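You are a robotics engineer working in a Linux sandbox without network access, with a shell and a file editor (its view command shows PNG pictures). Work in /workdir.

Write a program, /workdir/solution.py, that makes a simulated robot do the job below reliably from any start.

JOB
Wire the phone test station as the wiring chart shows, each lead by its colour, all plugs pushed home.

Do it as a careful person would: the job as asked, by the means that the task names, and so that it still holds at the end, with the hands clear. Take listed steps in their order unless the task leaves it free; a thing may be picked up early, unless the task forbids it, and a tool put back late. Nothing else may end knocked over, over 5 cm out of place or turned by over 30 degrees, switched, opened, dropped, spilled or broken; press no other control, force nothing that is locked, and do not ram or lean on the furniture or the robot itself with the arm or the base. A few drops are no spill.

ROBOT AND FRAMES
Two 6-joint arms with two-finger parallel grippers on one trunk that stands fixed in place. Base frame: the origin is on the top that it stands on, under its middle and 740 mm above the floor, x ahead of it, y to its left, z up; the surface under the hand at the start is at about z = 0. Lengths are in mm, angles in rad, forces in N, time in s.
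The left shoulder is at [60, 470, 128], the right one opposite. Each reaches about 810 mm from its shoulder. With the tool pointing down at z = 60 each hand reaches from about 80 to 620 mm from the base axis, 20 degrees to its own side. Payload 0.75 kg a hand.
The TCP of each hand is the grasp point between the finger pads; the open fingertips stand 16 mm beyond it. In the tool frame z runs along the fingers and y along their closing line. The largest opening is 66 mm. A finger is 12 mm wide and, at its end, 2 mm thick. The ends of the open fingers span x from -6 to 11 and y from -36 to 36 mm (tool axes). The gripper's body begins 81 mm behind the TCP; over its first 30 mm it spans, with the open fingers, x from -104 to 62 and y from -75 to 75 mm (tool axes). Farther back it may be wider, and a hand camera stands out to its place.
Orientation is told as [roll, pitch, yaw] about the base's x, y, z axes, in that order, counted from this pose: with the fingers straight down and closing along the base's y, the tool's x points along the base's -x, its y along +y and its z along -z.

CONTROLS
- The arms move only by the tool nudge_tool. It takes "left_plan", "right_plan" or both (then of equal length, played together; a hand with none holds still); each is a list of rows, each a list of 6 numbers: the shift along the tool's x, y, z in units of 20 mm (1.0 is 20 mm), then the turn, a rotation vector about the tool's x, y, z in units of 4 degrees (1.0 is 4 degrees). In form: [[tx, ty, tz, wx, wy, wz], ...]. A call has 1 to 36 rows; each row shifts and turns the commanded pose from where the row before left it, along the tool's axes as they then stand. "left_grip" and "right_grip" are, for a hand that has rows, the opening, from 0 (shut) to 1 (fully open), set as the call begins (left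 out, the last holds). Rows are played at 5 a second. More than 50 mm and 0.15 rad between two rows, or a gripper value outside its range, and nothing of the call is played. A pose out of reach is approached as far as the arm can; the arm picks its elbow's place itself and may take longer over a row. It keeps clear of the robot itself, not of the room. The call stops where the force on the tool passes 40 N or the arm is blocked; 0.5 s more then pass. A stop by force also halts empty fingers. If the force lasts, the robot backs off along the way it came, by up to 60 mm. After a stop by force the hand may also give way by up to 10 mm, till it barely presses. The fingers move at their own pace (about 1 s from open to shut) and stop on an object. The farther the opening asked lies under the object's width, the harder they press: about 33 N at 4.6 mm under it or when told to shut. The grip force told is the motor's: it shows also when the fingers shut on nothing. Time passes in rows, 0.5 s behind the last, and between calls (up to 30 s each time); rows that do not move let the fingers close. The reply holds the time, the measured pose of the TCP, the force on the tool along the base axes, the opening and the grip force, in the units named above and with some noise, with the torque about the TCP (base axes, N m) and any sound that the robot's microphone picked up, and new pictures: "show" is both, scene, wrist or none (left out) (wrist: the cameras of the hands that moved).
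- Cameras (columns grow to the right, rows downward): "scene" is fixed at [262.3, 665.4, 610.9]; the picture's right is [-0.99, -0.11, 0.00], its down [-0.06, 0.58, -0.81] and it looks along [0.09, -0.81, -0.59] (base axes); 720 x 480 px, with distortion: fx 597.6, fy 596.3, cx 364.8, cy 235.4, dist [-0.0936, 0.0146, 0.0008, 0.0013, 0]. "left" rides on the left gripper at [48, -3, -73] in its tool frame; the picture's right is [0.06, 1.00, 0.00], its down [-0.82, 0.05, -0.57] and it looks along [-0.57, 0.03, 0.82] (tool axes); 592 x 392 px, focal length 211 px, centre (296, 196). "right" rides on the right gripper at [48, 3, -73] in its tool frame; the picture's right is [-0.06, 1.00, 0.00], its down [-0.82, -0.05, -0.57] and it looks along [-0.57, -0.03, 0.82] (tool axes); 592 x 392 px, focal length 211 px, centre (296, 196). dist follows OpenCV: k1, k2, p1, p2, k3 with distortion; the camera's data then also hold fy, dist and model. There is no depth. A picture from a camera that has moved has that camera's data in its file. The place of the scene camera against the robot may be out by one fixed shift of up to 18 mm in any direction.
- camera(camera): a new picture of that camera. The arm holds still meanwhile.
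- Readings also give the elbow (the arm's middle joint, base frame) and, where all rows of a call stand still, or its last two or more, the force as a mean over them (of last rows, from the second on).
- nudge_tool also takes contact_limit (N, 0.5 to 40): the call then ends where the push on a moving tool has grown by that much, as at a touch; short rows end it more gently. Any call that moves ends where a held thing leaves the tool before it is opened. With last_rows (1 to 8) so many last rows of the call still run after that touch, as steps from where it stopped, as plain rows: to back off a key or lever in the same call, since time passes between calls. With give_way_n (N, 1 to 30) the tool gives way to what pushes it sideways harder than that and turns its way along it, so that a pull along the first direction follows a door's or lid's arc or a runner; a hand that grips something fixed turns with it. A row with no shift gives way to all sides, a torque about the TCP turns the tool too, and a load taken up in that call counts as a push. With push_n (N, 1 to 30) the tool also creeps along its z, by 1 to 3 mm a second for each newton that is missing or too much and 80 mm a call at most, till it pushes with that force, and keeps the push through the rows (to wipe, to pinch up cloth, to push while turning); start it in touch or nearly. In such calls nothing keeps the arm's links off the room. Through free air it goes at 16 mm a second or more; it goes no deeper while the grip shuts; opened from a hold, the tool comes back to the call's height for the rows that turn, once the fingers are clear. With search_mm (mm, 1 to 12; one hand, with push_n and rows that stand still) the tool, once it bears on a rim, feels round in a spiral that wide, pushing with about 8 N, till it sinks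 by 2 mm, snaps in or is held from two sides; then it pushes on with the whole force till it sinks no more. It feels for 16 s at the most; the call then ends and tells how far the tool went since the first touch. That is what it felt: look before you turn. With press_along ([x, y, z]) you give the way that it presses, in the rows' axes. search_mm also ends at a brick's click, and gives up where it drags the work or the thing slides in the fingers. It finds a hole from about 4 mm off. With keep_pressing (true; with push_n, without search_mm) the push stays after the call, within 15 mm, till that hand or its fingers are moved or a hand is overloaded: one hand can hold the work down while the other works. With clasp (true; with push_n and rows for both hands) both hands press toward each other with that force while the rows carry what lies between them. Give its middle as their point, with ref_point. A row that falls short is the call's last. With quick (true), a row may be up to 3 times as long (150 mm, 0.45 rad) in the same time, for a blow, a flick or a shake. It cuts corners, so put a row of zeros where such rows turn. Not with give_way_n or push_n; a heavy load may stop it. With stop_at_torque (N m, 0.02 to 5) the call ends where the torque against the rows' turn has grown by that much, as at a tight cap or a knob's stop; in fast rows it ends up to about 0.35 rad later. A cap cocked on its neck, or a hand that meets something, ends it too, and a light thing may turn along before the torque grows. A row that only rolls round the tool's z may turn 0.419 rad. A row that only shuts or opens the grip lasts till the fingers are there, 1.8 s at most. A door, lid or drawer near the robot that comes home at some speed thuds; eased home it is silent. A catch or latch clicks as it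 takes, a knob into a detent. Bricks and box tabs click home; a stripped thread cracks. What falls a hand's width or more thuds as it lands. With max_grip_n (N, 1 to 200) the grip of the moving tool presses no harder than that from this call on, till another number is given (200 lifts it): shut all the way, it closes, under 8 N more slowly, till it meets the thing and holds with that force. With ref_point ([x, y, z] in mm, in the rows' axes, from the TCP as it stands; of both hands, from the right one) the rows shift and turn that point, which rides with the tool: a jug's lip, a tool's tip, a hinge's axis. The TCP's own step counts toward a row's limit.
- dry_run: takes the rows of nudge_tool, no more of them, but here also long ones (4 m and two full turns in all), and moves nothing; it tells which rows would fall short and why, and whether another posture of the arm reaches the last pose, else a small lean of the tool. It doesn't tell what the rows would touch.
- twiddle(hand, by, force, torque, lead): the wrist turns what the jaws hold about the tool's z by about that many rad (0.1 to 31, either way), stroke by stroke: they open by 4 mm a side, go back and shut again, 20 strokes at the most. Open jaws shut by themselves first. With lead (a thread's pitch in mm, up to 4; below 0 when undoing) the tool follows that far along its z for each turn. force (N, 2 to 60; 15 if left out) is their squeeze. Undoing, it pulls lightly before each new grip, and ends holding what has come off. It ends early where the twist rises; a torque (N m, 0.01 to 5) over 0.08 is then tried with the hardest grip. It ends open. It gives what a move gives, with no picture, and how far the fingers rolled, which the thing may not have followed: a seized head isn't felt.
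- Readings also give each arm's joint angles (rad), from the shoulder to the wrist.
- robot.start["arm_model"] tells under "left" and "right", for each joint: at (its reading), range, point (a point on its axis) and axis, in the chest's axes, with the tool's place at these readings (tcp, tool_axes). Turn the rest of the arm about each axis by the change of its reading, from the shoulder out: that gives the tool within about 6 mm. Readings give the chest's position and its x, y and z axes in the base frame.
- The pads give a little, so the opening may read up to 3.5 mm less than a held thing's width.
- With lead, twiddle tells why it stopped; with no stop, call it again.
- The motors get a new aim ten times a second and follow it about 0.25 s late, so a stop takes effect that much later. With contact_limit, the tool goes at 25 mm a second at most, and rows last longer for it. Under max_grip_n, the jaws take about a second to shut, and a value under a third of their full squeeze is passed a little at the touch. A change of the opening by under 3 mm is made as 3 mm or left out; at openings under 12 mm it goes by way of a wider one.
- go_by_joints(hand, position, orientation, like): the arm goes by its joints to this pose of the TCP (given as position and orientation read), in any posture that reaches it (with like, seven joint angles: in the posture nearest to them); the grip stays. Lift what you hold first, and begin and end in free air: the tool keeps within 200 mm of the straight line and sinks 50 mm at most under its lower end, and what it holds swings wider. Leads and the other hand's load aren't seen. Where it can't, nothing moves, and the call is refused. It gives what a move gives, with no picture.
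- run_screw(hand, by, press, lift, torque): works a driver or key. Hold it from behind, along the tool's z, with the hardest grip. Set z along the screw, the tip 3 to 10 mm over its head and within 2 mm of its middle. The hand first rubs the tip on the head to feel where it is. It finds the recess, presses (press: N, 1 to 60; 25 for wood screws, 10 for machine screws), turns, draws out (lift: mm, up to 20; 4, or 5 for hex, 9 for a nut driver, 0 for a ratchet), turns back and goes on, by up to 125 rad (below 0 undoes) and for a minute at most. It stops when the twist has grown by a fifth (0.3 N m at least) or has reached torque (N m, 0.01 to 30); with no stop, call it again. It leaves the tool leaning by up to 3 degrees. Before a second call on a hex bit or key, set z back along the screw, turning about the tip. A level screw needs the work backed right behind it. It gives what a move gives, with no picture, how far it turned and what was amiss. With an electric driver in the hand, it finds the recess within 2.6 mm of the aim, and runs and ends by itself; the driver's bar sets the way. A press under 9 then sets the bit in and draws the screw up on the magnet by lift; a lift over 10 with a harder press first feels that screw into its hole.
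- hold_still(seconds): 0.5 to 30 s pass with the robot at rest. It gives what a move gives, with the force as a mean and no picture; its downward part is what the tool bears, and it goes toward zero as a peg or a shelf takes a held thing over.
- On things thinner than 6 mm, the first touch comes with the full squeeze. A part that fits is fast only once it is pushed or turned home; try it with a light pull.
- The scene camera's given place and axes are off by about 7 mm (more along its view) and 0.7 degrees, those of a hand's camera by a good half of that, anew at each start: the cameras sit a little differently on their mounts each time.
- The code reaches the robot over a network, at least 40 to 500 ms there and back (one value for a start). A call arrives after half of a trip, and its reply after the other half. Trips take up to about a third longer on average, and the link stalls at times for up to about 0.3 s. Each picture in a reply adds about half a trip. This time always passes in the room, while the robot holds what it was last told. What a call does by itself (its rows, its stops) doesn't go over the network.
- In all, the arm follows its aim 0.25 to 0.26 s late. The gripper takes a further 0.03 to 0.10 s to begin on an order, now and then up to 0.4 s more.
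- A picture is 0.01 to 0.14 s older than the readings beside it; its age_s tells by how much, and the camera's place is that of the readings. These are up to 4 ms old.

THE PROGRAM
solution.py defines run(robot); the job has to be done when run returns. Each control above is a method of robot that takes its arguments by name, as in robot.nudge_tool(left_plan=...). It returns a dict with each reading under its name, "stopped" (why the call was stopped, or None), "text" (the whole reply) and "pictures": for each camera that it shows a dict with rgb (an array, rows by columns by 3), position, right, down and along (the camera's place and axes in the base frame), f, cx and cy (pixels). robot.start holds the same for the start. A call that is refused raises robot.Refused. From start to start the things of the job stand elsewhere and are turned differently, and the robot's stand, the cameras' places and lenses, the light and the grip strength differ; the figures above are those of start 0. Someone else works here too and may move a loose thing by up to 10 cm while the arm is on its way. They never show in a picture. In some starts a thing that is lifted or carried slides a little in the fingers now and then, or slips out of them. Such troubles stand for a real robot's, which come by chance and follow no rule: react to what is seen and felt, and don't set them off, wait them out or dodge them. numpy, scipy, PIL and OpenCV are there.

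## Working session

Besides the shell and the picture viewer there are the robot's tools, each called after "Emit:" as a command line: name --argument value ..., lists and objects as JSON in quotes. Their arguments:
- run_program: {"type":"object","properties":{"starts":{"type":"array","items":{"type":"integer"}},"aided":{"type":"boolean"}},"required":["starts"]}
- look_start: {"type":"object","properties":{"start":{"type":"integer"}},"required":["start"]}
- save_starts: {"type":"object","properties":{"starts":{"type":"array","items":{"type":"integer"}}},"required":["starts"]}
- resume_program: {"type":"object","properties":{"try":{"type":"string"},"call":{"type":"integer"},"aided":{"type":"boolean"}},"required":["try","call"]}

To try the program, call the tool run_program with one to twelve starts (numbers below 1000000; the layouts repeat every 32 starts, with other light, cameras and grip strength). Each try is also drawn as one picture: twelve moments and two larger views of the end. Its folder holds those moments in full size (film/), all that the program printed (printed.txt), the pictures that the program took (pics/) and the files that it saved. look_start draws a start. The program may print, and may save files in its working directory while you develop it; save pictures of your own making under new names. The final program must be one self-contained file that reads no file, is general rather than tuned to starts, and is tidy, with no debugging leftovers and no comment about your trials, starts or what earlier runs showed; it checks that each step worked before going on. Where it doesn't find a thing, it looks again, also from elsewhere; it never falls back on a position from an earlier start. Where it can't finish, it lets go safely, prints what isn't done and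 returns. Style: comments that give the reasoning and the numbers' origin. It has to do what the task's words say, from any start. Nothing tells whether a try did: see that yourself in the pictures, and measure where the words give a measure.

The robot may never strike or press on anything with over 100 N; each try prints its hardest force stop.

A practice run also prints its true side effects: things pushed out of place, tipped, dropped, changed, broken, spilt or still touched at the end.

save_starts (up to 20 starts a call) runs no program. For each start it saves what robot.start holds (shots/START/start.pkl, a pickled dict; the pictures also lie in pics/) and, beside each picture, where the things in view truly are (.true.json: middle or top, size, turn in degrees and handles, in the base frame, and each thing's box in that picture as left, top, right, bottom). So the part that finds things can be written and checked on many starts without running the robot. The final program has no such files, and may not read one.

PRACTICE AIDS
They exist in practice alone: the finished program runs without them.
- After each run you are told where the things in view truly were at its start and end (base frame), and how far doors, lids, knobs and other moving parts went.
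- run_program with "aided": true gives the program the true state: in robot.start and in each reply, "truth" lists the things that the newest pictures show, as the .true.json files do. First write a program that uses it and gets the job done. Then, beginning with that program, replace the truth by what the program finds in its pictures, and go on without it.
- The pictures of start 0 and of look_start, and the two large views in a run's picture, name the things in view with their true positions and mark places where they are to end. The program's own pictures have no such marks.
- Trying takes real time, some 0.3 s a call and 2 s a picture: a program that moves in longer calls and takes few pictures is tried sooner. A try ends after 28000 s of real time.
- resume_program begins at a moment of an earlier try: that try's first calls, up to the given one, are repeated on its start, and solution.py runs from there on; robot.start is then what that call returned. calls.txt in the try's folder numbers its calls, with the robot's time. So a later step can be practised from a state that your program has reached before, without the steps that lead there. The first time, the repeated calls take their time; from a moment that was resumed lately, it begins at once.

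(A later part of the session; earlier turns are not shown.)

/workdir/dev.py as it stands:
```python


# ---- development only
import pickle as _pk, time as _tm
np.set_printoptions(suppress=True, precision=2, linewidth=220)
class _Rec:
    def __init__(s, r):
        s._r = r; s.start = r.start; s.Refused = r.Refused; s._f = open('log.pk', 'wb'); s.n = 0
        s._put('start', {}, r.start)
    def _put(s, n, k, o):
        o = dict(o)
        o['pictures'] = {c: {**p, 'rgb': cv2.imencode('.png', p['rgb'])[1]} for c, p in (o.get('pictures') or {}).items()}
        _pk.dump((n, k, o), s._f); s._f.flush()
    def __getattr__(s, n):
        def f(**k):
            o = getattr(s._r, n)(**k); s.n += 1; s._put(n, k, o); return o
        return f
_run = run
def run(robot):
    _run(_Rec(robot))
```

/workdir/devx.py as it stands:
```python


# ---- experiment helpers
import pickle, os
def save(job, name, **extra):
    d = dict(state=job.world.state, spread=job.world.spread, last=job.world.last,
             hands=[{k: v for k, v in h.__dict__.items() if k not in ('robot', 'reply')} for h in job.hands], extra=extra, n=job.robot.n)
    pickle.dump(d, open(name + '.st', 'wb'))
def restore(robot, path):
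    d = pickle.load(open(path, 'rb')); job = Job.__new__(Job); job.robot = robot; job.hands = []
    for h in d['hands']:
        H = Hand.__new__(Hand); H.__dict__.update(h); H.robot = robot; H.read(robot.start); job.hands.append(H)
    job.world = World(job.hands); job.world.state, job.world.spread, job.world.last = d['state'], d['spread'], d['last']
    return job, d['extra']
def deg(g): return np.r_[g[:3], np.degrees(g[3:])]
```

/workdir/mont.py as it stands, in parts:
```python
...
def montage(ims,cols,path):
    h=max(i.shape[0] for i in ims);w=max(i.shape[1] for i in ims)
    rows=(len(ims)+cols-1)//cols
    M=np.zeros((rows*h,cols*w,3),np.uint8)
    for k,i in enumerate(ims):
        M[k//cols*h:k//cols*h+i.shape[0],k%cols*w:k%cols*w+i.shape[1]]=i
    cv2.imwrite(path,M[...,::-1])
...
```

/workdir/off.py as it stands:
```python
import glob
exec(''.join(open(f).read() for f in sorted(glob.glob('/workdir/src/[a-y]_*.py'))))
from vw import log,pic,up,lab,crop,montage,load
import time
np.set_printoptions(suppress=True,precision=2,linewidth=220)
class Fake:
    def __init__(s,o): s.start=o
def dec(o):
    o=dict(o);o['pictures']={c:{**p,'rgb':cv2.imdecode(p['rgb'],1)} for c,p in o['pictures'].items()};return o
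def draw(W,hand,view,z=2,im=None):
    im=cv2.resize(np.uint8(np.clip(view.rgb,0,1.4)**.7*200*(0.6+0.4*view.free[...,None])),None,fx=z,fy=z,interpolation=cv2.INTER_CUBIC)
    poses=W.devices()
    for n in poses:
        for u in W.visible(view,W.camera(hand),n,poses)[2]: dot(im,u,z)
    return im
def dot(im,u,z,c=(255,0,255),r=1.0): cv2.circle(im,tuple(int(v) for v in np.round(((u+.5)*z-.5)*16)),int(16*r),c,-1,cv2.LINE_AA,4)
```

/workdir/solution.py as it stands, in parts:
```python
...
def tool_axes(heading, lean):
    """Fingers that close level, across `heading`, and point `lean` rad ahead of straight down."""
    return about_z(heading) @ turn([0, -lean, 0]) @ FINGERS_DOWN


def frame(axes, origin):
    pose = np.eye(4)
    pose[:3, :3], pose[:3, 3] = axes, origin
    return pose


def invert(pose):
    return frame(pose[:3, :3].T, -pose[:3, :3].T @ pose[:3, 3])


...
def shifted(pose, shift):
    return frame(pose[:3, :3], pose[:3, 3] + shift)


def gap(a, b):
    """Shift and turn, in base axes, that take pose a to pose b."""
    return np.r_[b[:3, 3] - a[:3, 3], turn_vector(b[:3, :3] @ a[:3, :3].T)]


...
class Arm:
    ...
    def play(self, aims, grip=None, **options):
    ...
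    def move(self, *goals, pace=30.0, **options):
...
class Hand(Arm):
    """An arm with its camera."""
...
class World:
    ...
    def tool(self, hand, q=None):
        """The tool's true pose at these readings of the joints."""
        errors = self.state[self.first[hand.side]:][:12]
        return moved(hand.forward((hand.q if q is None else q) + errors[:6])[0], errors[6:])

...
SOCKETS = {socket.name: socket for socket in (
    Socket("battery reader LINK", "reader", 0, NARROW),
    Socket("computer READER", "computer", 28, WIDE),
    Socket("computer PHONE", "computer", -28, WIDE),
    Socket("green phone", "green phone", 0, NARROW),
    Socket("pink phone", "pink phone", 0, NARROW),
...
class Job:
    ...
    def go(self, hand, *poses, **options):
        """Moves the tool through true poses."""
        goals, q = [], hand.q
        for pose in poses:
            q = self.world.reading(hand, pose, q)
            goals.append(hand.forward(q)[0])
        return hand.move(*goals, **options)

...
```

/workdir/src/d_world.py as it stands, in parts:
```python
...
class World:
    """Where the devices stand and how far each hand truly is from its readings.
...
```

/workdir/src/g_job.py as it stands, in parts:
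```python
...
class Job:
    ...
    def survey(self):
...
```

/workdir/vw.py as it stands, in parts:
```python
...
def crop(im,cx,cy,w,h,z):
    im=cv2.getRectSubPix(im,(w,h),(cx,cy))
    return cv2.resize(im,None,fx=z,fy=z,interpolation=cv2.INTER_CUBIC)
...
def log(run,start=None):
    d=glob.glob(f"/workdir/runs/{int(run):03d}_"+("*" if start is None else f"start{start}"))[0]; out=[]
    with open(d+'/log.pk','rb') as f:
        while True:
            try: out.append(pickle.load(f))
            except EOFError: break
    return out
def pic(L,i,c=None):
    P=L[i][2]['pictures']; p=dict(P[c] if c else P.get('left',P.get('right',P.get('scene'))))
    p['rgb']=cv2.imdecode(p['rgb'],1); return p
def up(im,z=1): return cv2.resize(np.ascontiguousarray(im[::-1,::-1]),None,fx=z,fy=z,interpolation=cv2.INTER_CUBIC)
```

View /workdir/view/a.png

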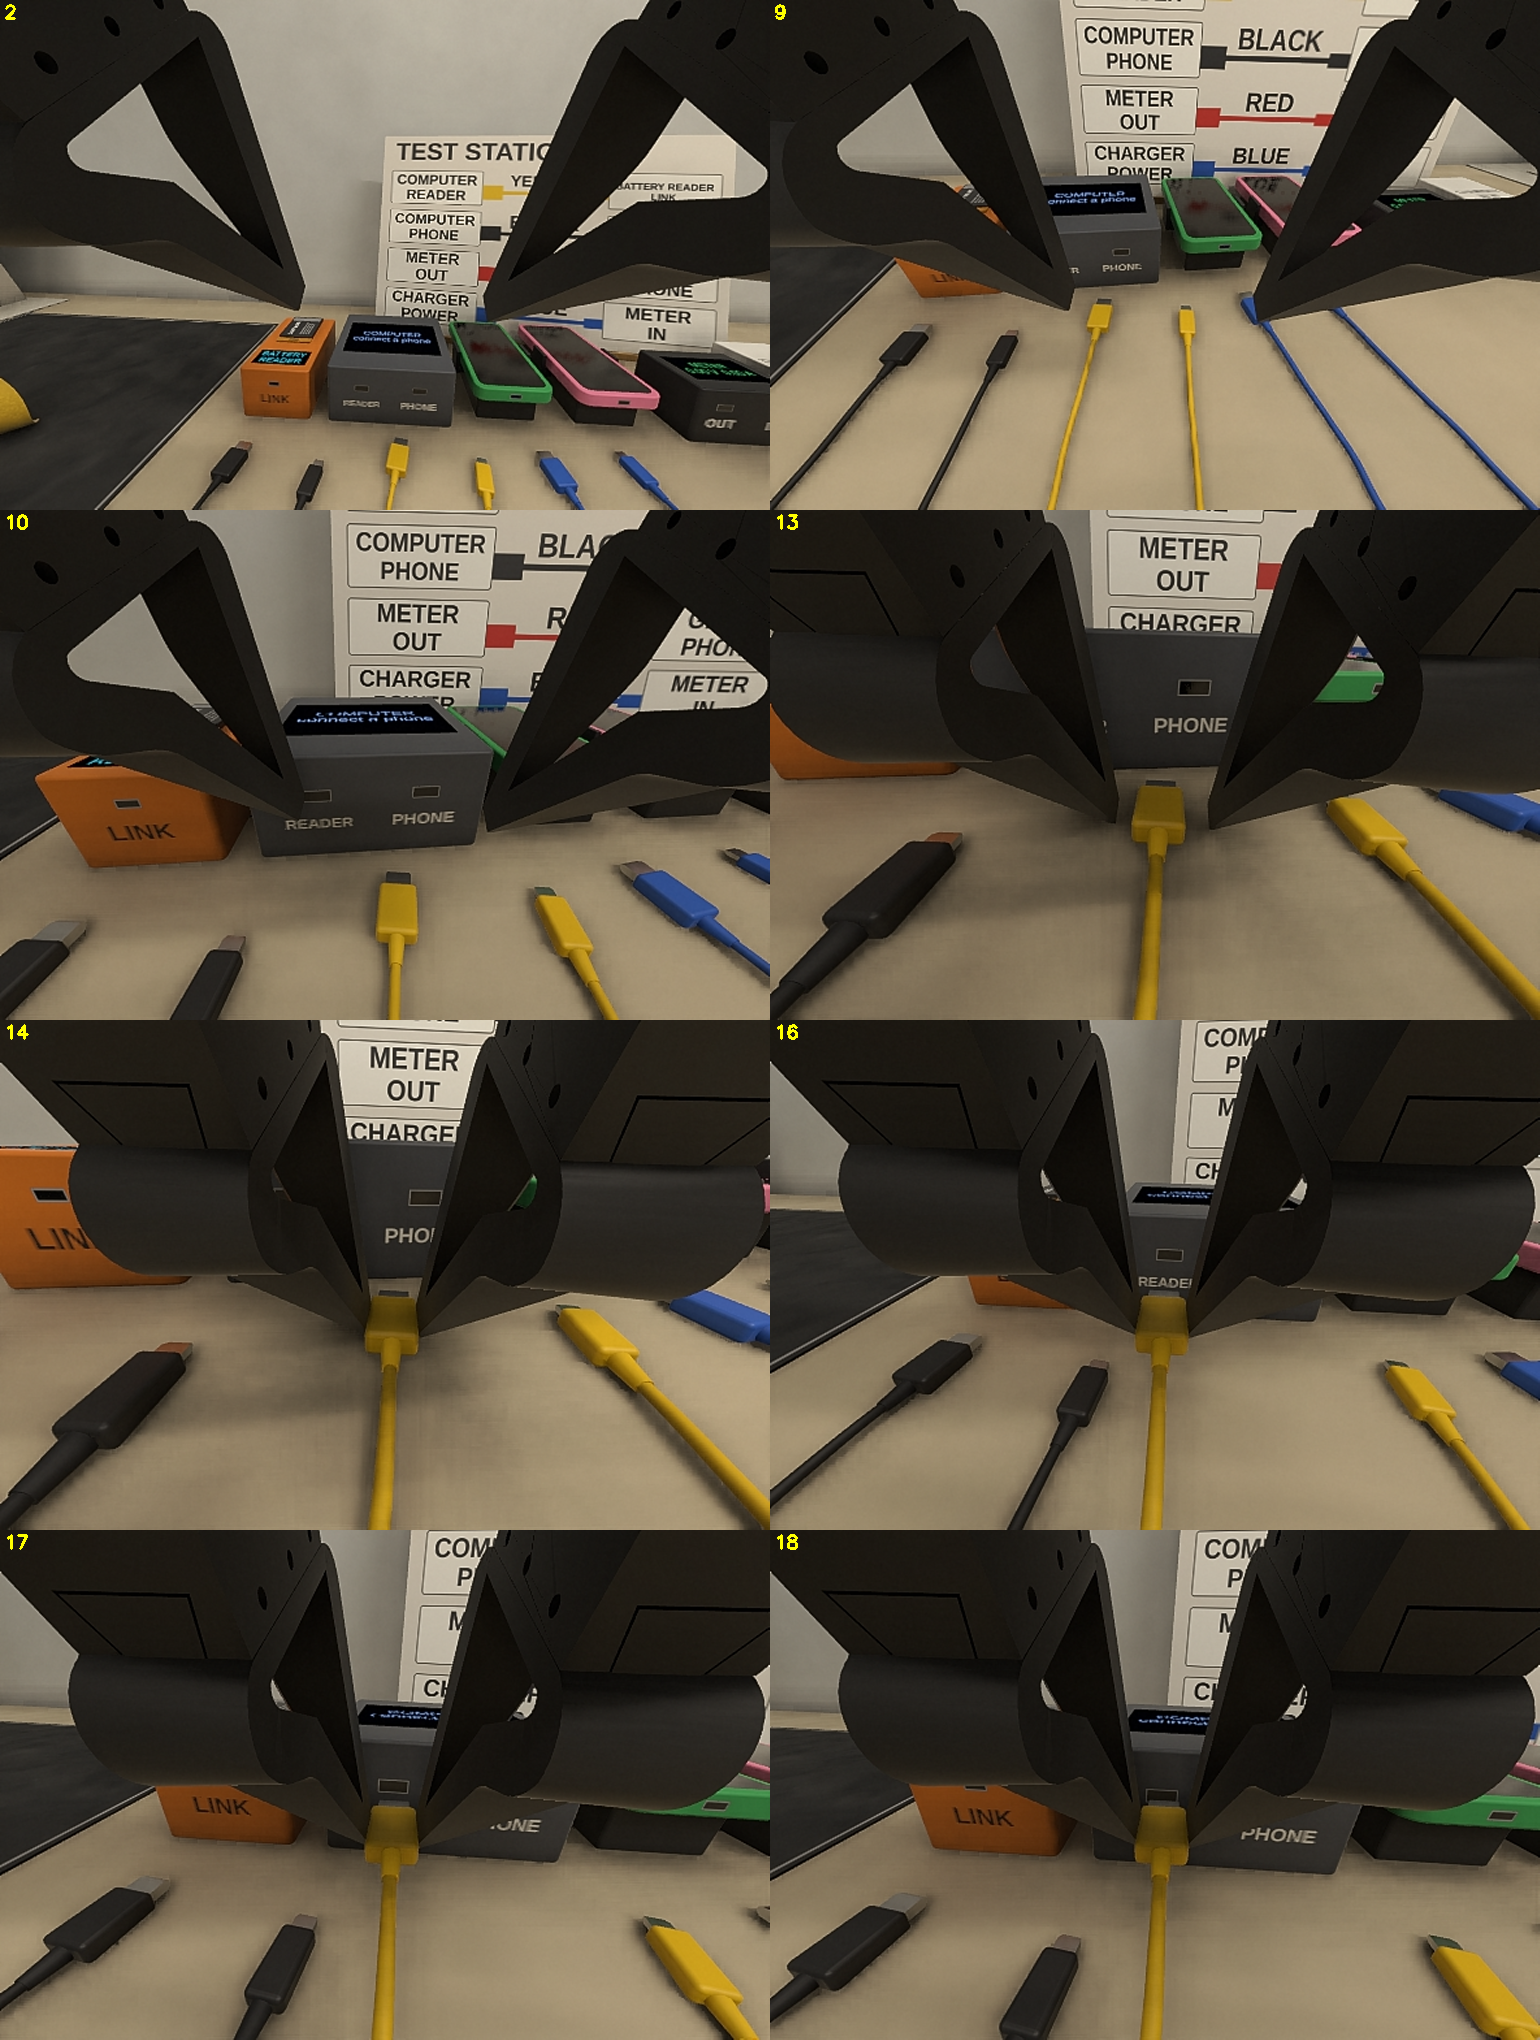

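```bash
cd /workdir && cat >> off.py <<'E'
class Replay:
    """plays a logged run back to the program, whatever it asks for"""
    Refused=RuntimeError
    def __init__(s,L): s.L=L;s.n=0;s.start=dec(L[0][2])
    def __getattr__(s,name):
        def f(**k):
            s.n+=1
            if s.n>=len(s.L): raise StopIteration
            assert s.L[s.n][0]==name,(s.n,name,s.L[s.n][0])
            o=s.L[s.n][2]
            return dec(o) if o.get('pictures') else o
        return f
def deg(g): return np.r_[g[:3], np.degrees(g[3:])]
E
cat > t2.py <<'E'
from off import *
ims=[]
ob=World.observe
def o2(W,H,v,*a,**k):
    r=ob(W,H,v,*a,**k);s=W.state;print(R.n,[(int(a),b) for a,b in r.values()],s[3:6],np.degrees(s[18:24]),np.degrees(s[30:36]),deg(s[W.first[H.side]+6:][:6]),np.degrees(np.sqrt(np.diag(W.spread)[[18,30]])));ims.append(up(draw(W,H,v,1.3)));return r
World.observe=o2
R=Replay(log(9));J=Job(R);J.survey();print(J.world.places)
montage(ims,2,'view/a.png')
E
python3 t2.py
```

```text
mount 0.875 [ 48.76   0.29 -76.28]
2 [(79, 89), (74, 96), (70, 83), (83, 88), (69, 71), (12, 13)] [339.25 171.63   0.  ] [-0.04 -0.24 -0.23  0.71  0.46 -0.48] [0. 0. 0. 0. 0. 0.] [ 0.05 -0.01  0.57  0.04  0.12  0.01] [0.99 1.  ]
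3 [(66, 70), (55, 72), (35, 46), (17, 18), (20, 20), (13, 14)] [340.23 173.5    0.01] [-0.05 -0.15 -0.06  0.48  0.68  0.06] [0. 0. 0. 0. 0. 0.] [-0.07  0.22  0.48  0.12  0.3  -0.01] [0.98 1.  ]
mount 0.9464285714285714 [ 55.31   5.86 -76.14]
6 [(26, 80), (21, 86), (5, 63), (9, 88), (36, 96), (26, 56)] [376.   214.34   0.17] [-5.81 -0.01 -0.26  0.63  2.46  2.28] [ 4.25 -1.51 -1.6   0.64 -3.3  -8.34] [-5.82 -0.37  3.52 -0.26 -0.24  0.34] [0.67 0.84]
7 [(12, 16), (1, 21), (4, 50), (29, 96), (6, 43)] [376.73 215.7    0.18] [-5.97  0.04 -0.31  0.67  2.58  2.5 ] [ 4.24 -1.71 -1.68  0.12 -3.15 -8.91] [-4.82 -0.05  2.2  -0.74 -0.29  0.38] [0.65 0.66]
{'charger': (np.float64(444.0), np.float64(-296.0), np.float32(0.7026283)), 'meter': (np.float64(440.0), np.float64(-196.0), np.float32(0.5723942)), 'pink phone': (np.float64(432.0), np.float64(-104.0), np.float32(0.17146128)), 'green phone': (np.float64(452.0), np.float64(-20.0), np.float32(0.3027363)), 'computer': (np.float64(448.0), np.float64(108.0), np.float32(0.39505255)), 'reader': (np.float64(472.0), np.float64(232.0), np.float32(0.2792818))}
```

```bash
cd /workdir && cp runs/009_start2/front.st front9.st && cat > x5.py <<'E'


def run(robot):
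    job,ex=restore(robot,'/workdir/front9.st');W=job.world;H=job.hands[0];held=ex['held'];S=SOCKETS['computer READER']
    P=ex['P']
    def rep(t):
        print(robot.n,t,deg(gap(np.eye(4),invert(P)@W.tool(H)@held)),H.force,H.reply['stopped'])
    rep('0')
    job.go(H,P@shifted(np.eye(4),(-9-2,0,0))@invert(held),pace=4,show='wrist');rep('near')
    r=H.play([H.aim]*3,push_n=20,search_mm=4,press_along=[float(v) for v in held[:3,0]],show='both');rep('search');print(r['text'])
E
cat src/*.py devx.py x5.py dev.py > solution.py
```

```text
(no output)
```

Emit:
resume_program --try "009_start2" --call 18 --aided true

```text
start 2: the program ran to its end; ended at 43 s after 2 calls; force stops 0; side effects: st yellow lead wide is still touched; picture: runs/010_start2/film.png
truly, at the start (base frame, mm): yellow test lead middle [181.0, 147.0, 2.0]; wide yellow plug middle [302.0, 162.0, 5.0], turned -100.0 degrees; narrow yellow plug middle [288.0, 93.0, 4.0], turned -100.0 degrees; black test lead middle [168.0, 281.0, 2.0]; wide black plug middle [288.0, 299.0, 5.0], turned -98.0 degrees; narrow black plug middle [277.0, 230.0, 4.0], turned -98.0 degrees; red test lead middle [129.0, -288.0, 2.0]; wide red plug middle [203.0, -192.0, 5.0], turned -55.0 degrees; narrow red plug middle [243.0, -250.0, 4.0], turned -55.0 degrees; blue test lead middle [185.0, -17.0, 2.0]; wide blue plug middle [297.0, 31.0, 5.0], turned -84.0 degrees; narrow blue plug middle [303.0, -39.0, 4.0], turned -84.0 degrees; wiring chart middle [540.0, -53.0, 162.0], turned -96.0 degrees; yellow cloth middle [282.0, 623.0, 25.0], its own corners [[323.0, 511.0, 3.0], [307.0, 619.0, 11.0], [169.0, 698.0, 3.0], [367.0, 687.0, 3.0]], 27% lying open
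truly, at the end (base frame, mm): yellow test lead middle [198.0, 167.0, 12.0]; wide yellow plug middle [330.0, 198.0, 40.0], turned -91.0 degrees; narrow yellow plug middle [288.0, 93.0, 4.0], turned -100.0 degrees; black test lead middle [168.0, 281.0, 2.0]; wide black plug middle [288.0, 299.0, 5.0], turned -98.0 degrees; narrow black plug middle [277.0, 230.0, 4.0], turned -98.0 degrees; red test lead middle [129.0, -288.0, 2.0]; wide red plug middle [203.0, -192.0, 5.0], turned -55.0 degrees; narrow red plug middle [243.0, -250.0, 4.0], turned -55.0 degrees; blue test lead middle [185.0, -17.0, 2.0]; wide blue plug middle [297.0, 31.0, 5.0], turned -84.0 degrees; narrow blue plug middle [303.0, -39.0, 4.0], turned -84.0 degrees; wiring chart middle [540.0, -53.0, 162.0], turned -96.0 degrees; yellow cloth middle [282.0, 623.0, 25.0], its own corners [[323.0, 511.0, 3.0], [307.0, 619.0, 11.0], [169.0, 698.0, 3.0], [367.0, 687.0, 3.0]], 27% lying open
0 0 [-17.73  -1.07   0.83  -0.08  -0.04   0.24] [-1.2  1.5 -0.2] None
1 near [-11.83  -0.32  -0.94   0.12   0.14   0.24] [-0.2  0.7  0. ] None
2 search [ 0.83 -0.43 -0.8   0.77  1.72 -0.78] [-0.1 -0.7 -1.4] stopped in row 3 (left hand): it sank and bears again, or is held from two sides; the commanded pose is now the measured one
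t: 42.5
left_position: [328.2, 196.7, 54.6]
left_orientation: [0.01, -0.51, -0.019]
left_contact_force: [-0.1, -0.7, -1.4]
left_mean force: [-9.53, 4.18, 2.66]
left_moment: [-0.02, 0.05, 0.0]
left_gripper_width: 15.7
left_grip_force: 32.2
left_joint angles: [1.012, 0.106, 0.0, 2.154, -0.682, 0.717, 1.484]
left_elbow: [108.1, 393.0, 420.0]
right_position: [231.3, -373.6, 182.2]
right_orientation: [-0.009, -0.224, -0.237]
right_contact_force: [0.9, 0.6, 1.2]
right_mean force: [0.02, 0.45, -0.35]
right_moment: [-0.04, 0.02, 0.0]
right_gripper_width: 66.1
right_grip_force: 0.0
right_joint angles: [0.7, -0.635, 0.0, 2.3, -0.188, 1.356, 0.967]
right_elbow: [-40.1, -553.8, 404.9]
left joints allow a turn about the tool's z of: [4.538, -1.571]
the left tool went since the first touch: [7.1, 0.3, 0.7]
chest position: [-0.2, -0.0, 127.9]
chest axes: [[1.0, 0.0, 0.0], [0.0, 1.0, 0.0], [0.0, 0.0, 1.0]]
heard: snap
stopped in row 3 (left hand): it sank and bears again, or is held from two sides; the commanded pose is now the measured one
```

```bash
cd /workdir
cat > t2.py <<'E'
from off import *
L=log(10);print([k for k in L[2][2]]);print({k:v for k,v in L[2][2].items() if 'heard' in k or 'went' in k})
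montage([up(crop(pic(L,1)['rgb'],296,170,200,150,3.5)),up(crop(pic(L,2,'left')['rgb'],296,170,200,150,3.5)),up(pic(L,2,'left')['rgb']),pic(L,2,'scene')['rgb']],2,'view/a.png')
E
python3 t2.py
```

```text
['stopped', 'text', 't', 'left_position', 'left_orientation', 'left_contact_force', 'left_mean force', 'left_moment', 'left_gripper_width', 'left_grip_force', 'left_joint angles', 'left_elbow', 'right_position', 'right_orientation', 'right_contact_force', 'right_mean force', 'right_moment', 'right_gripper_width', 'right_grip_force', 'right_joint angles', 'right_elbow', "left joints allow a turn about the tool's z of", 'the left tool went since the first touch', 'chest position', 'chest axes', 'heard', 'stopped in row 3 (left hand)', 'truth', 'pictures']
{'the left tool went since the first touch': [7.1, 0.3, 0.7], 'heard': 'snap'}
```

View /workdir/view/a.png

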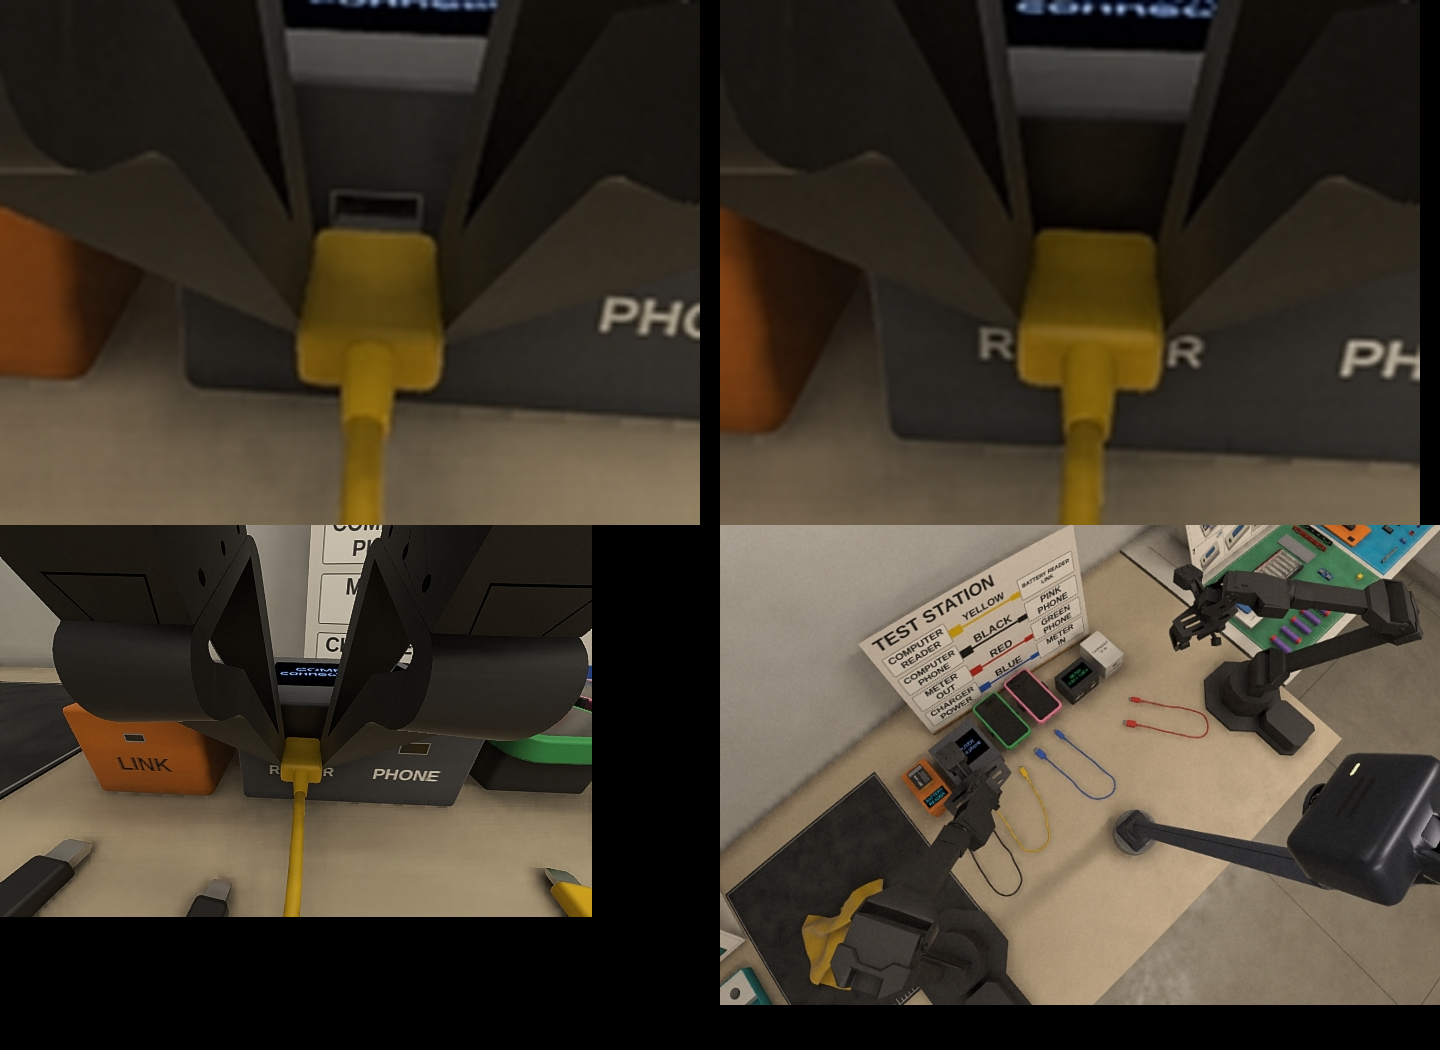

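```bash
cd /workdir && cat > x6.py <<'E'


def run(robot):
    for side,s in [('left',1),('right',-1)]:
        a=Hand(robot,side)
        V=[((190,170,175),-.35),((250,170,190),0),((330,150,210),.3),((260,130,290),.55)]+([((300,130,330),1.1)] if s>0 else [])
        for p,ln in V:
            a.move(frame(tool_axes(0,ln),(p[0],p[1]*s,p[2])),show='wrist',pace=45)
            if a.reply['stopped']: print(robot.n,a.reply['stopped'])
        if s>0: a.move(frame(tool_axes(0,.3),(250,350*s,230)),pace=45)
E
cat src/*.py devx.py x6.py dev.py > solution.py
```

```text
(no output)
```

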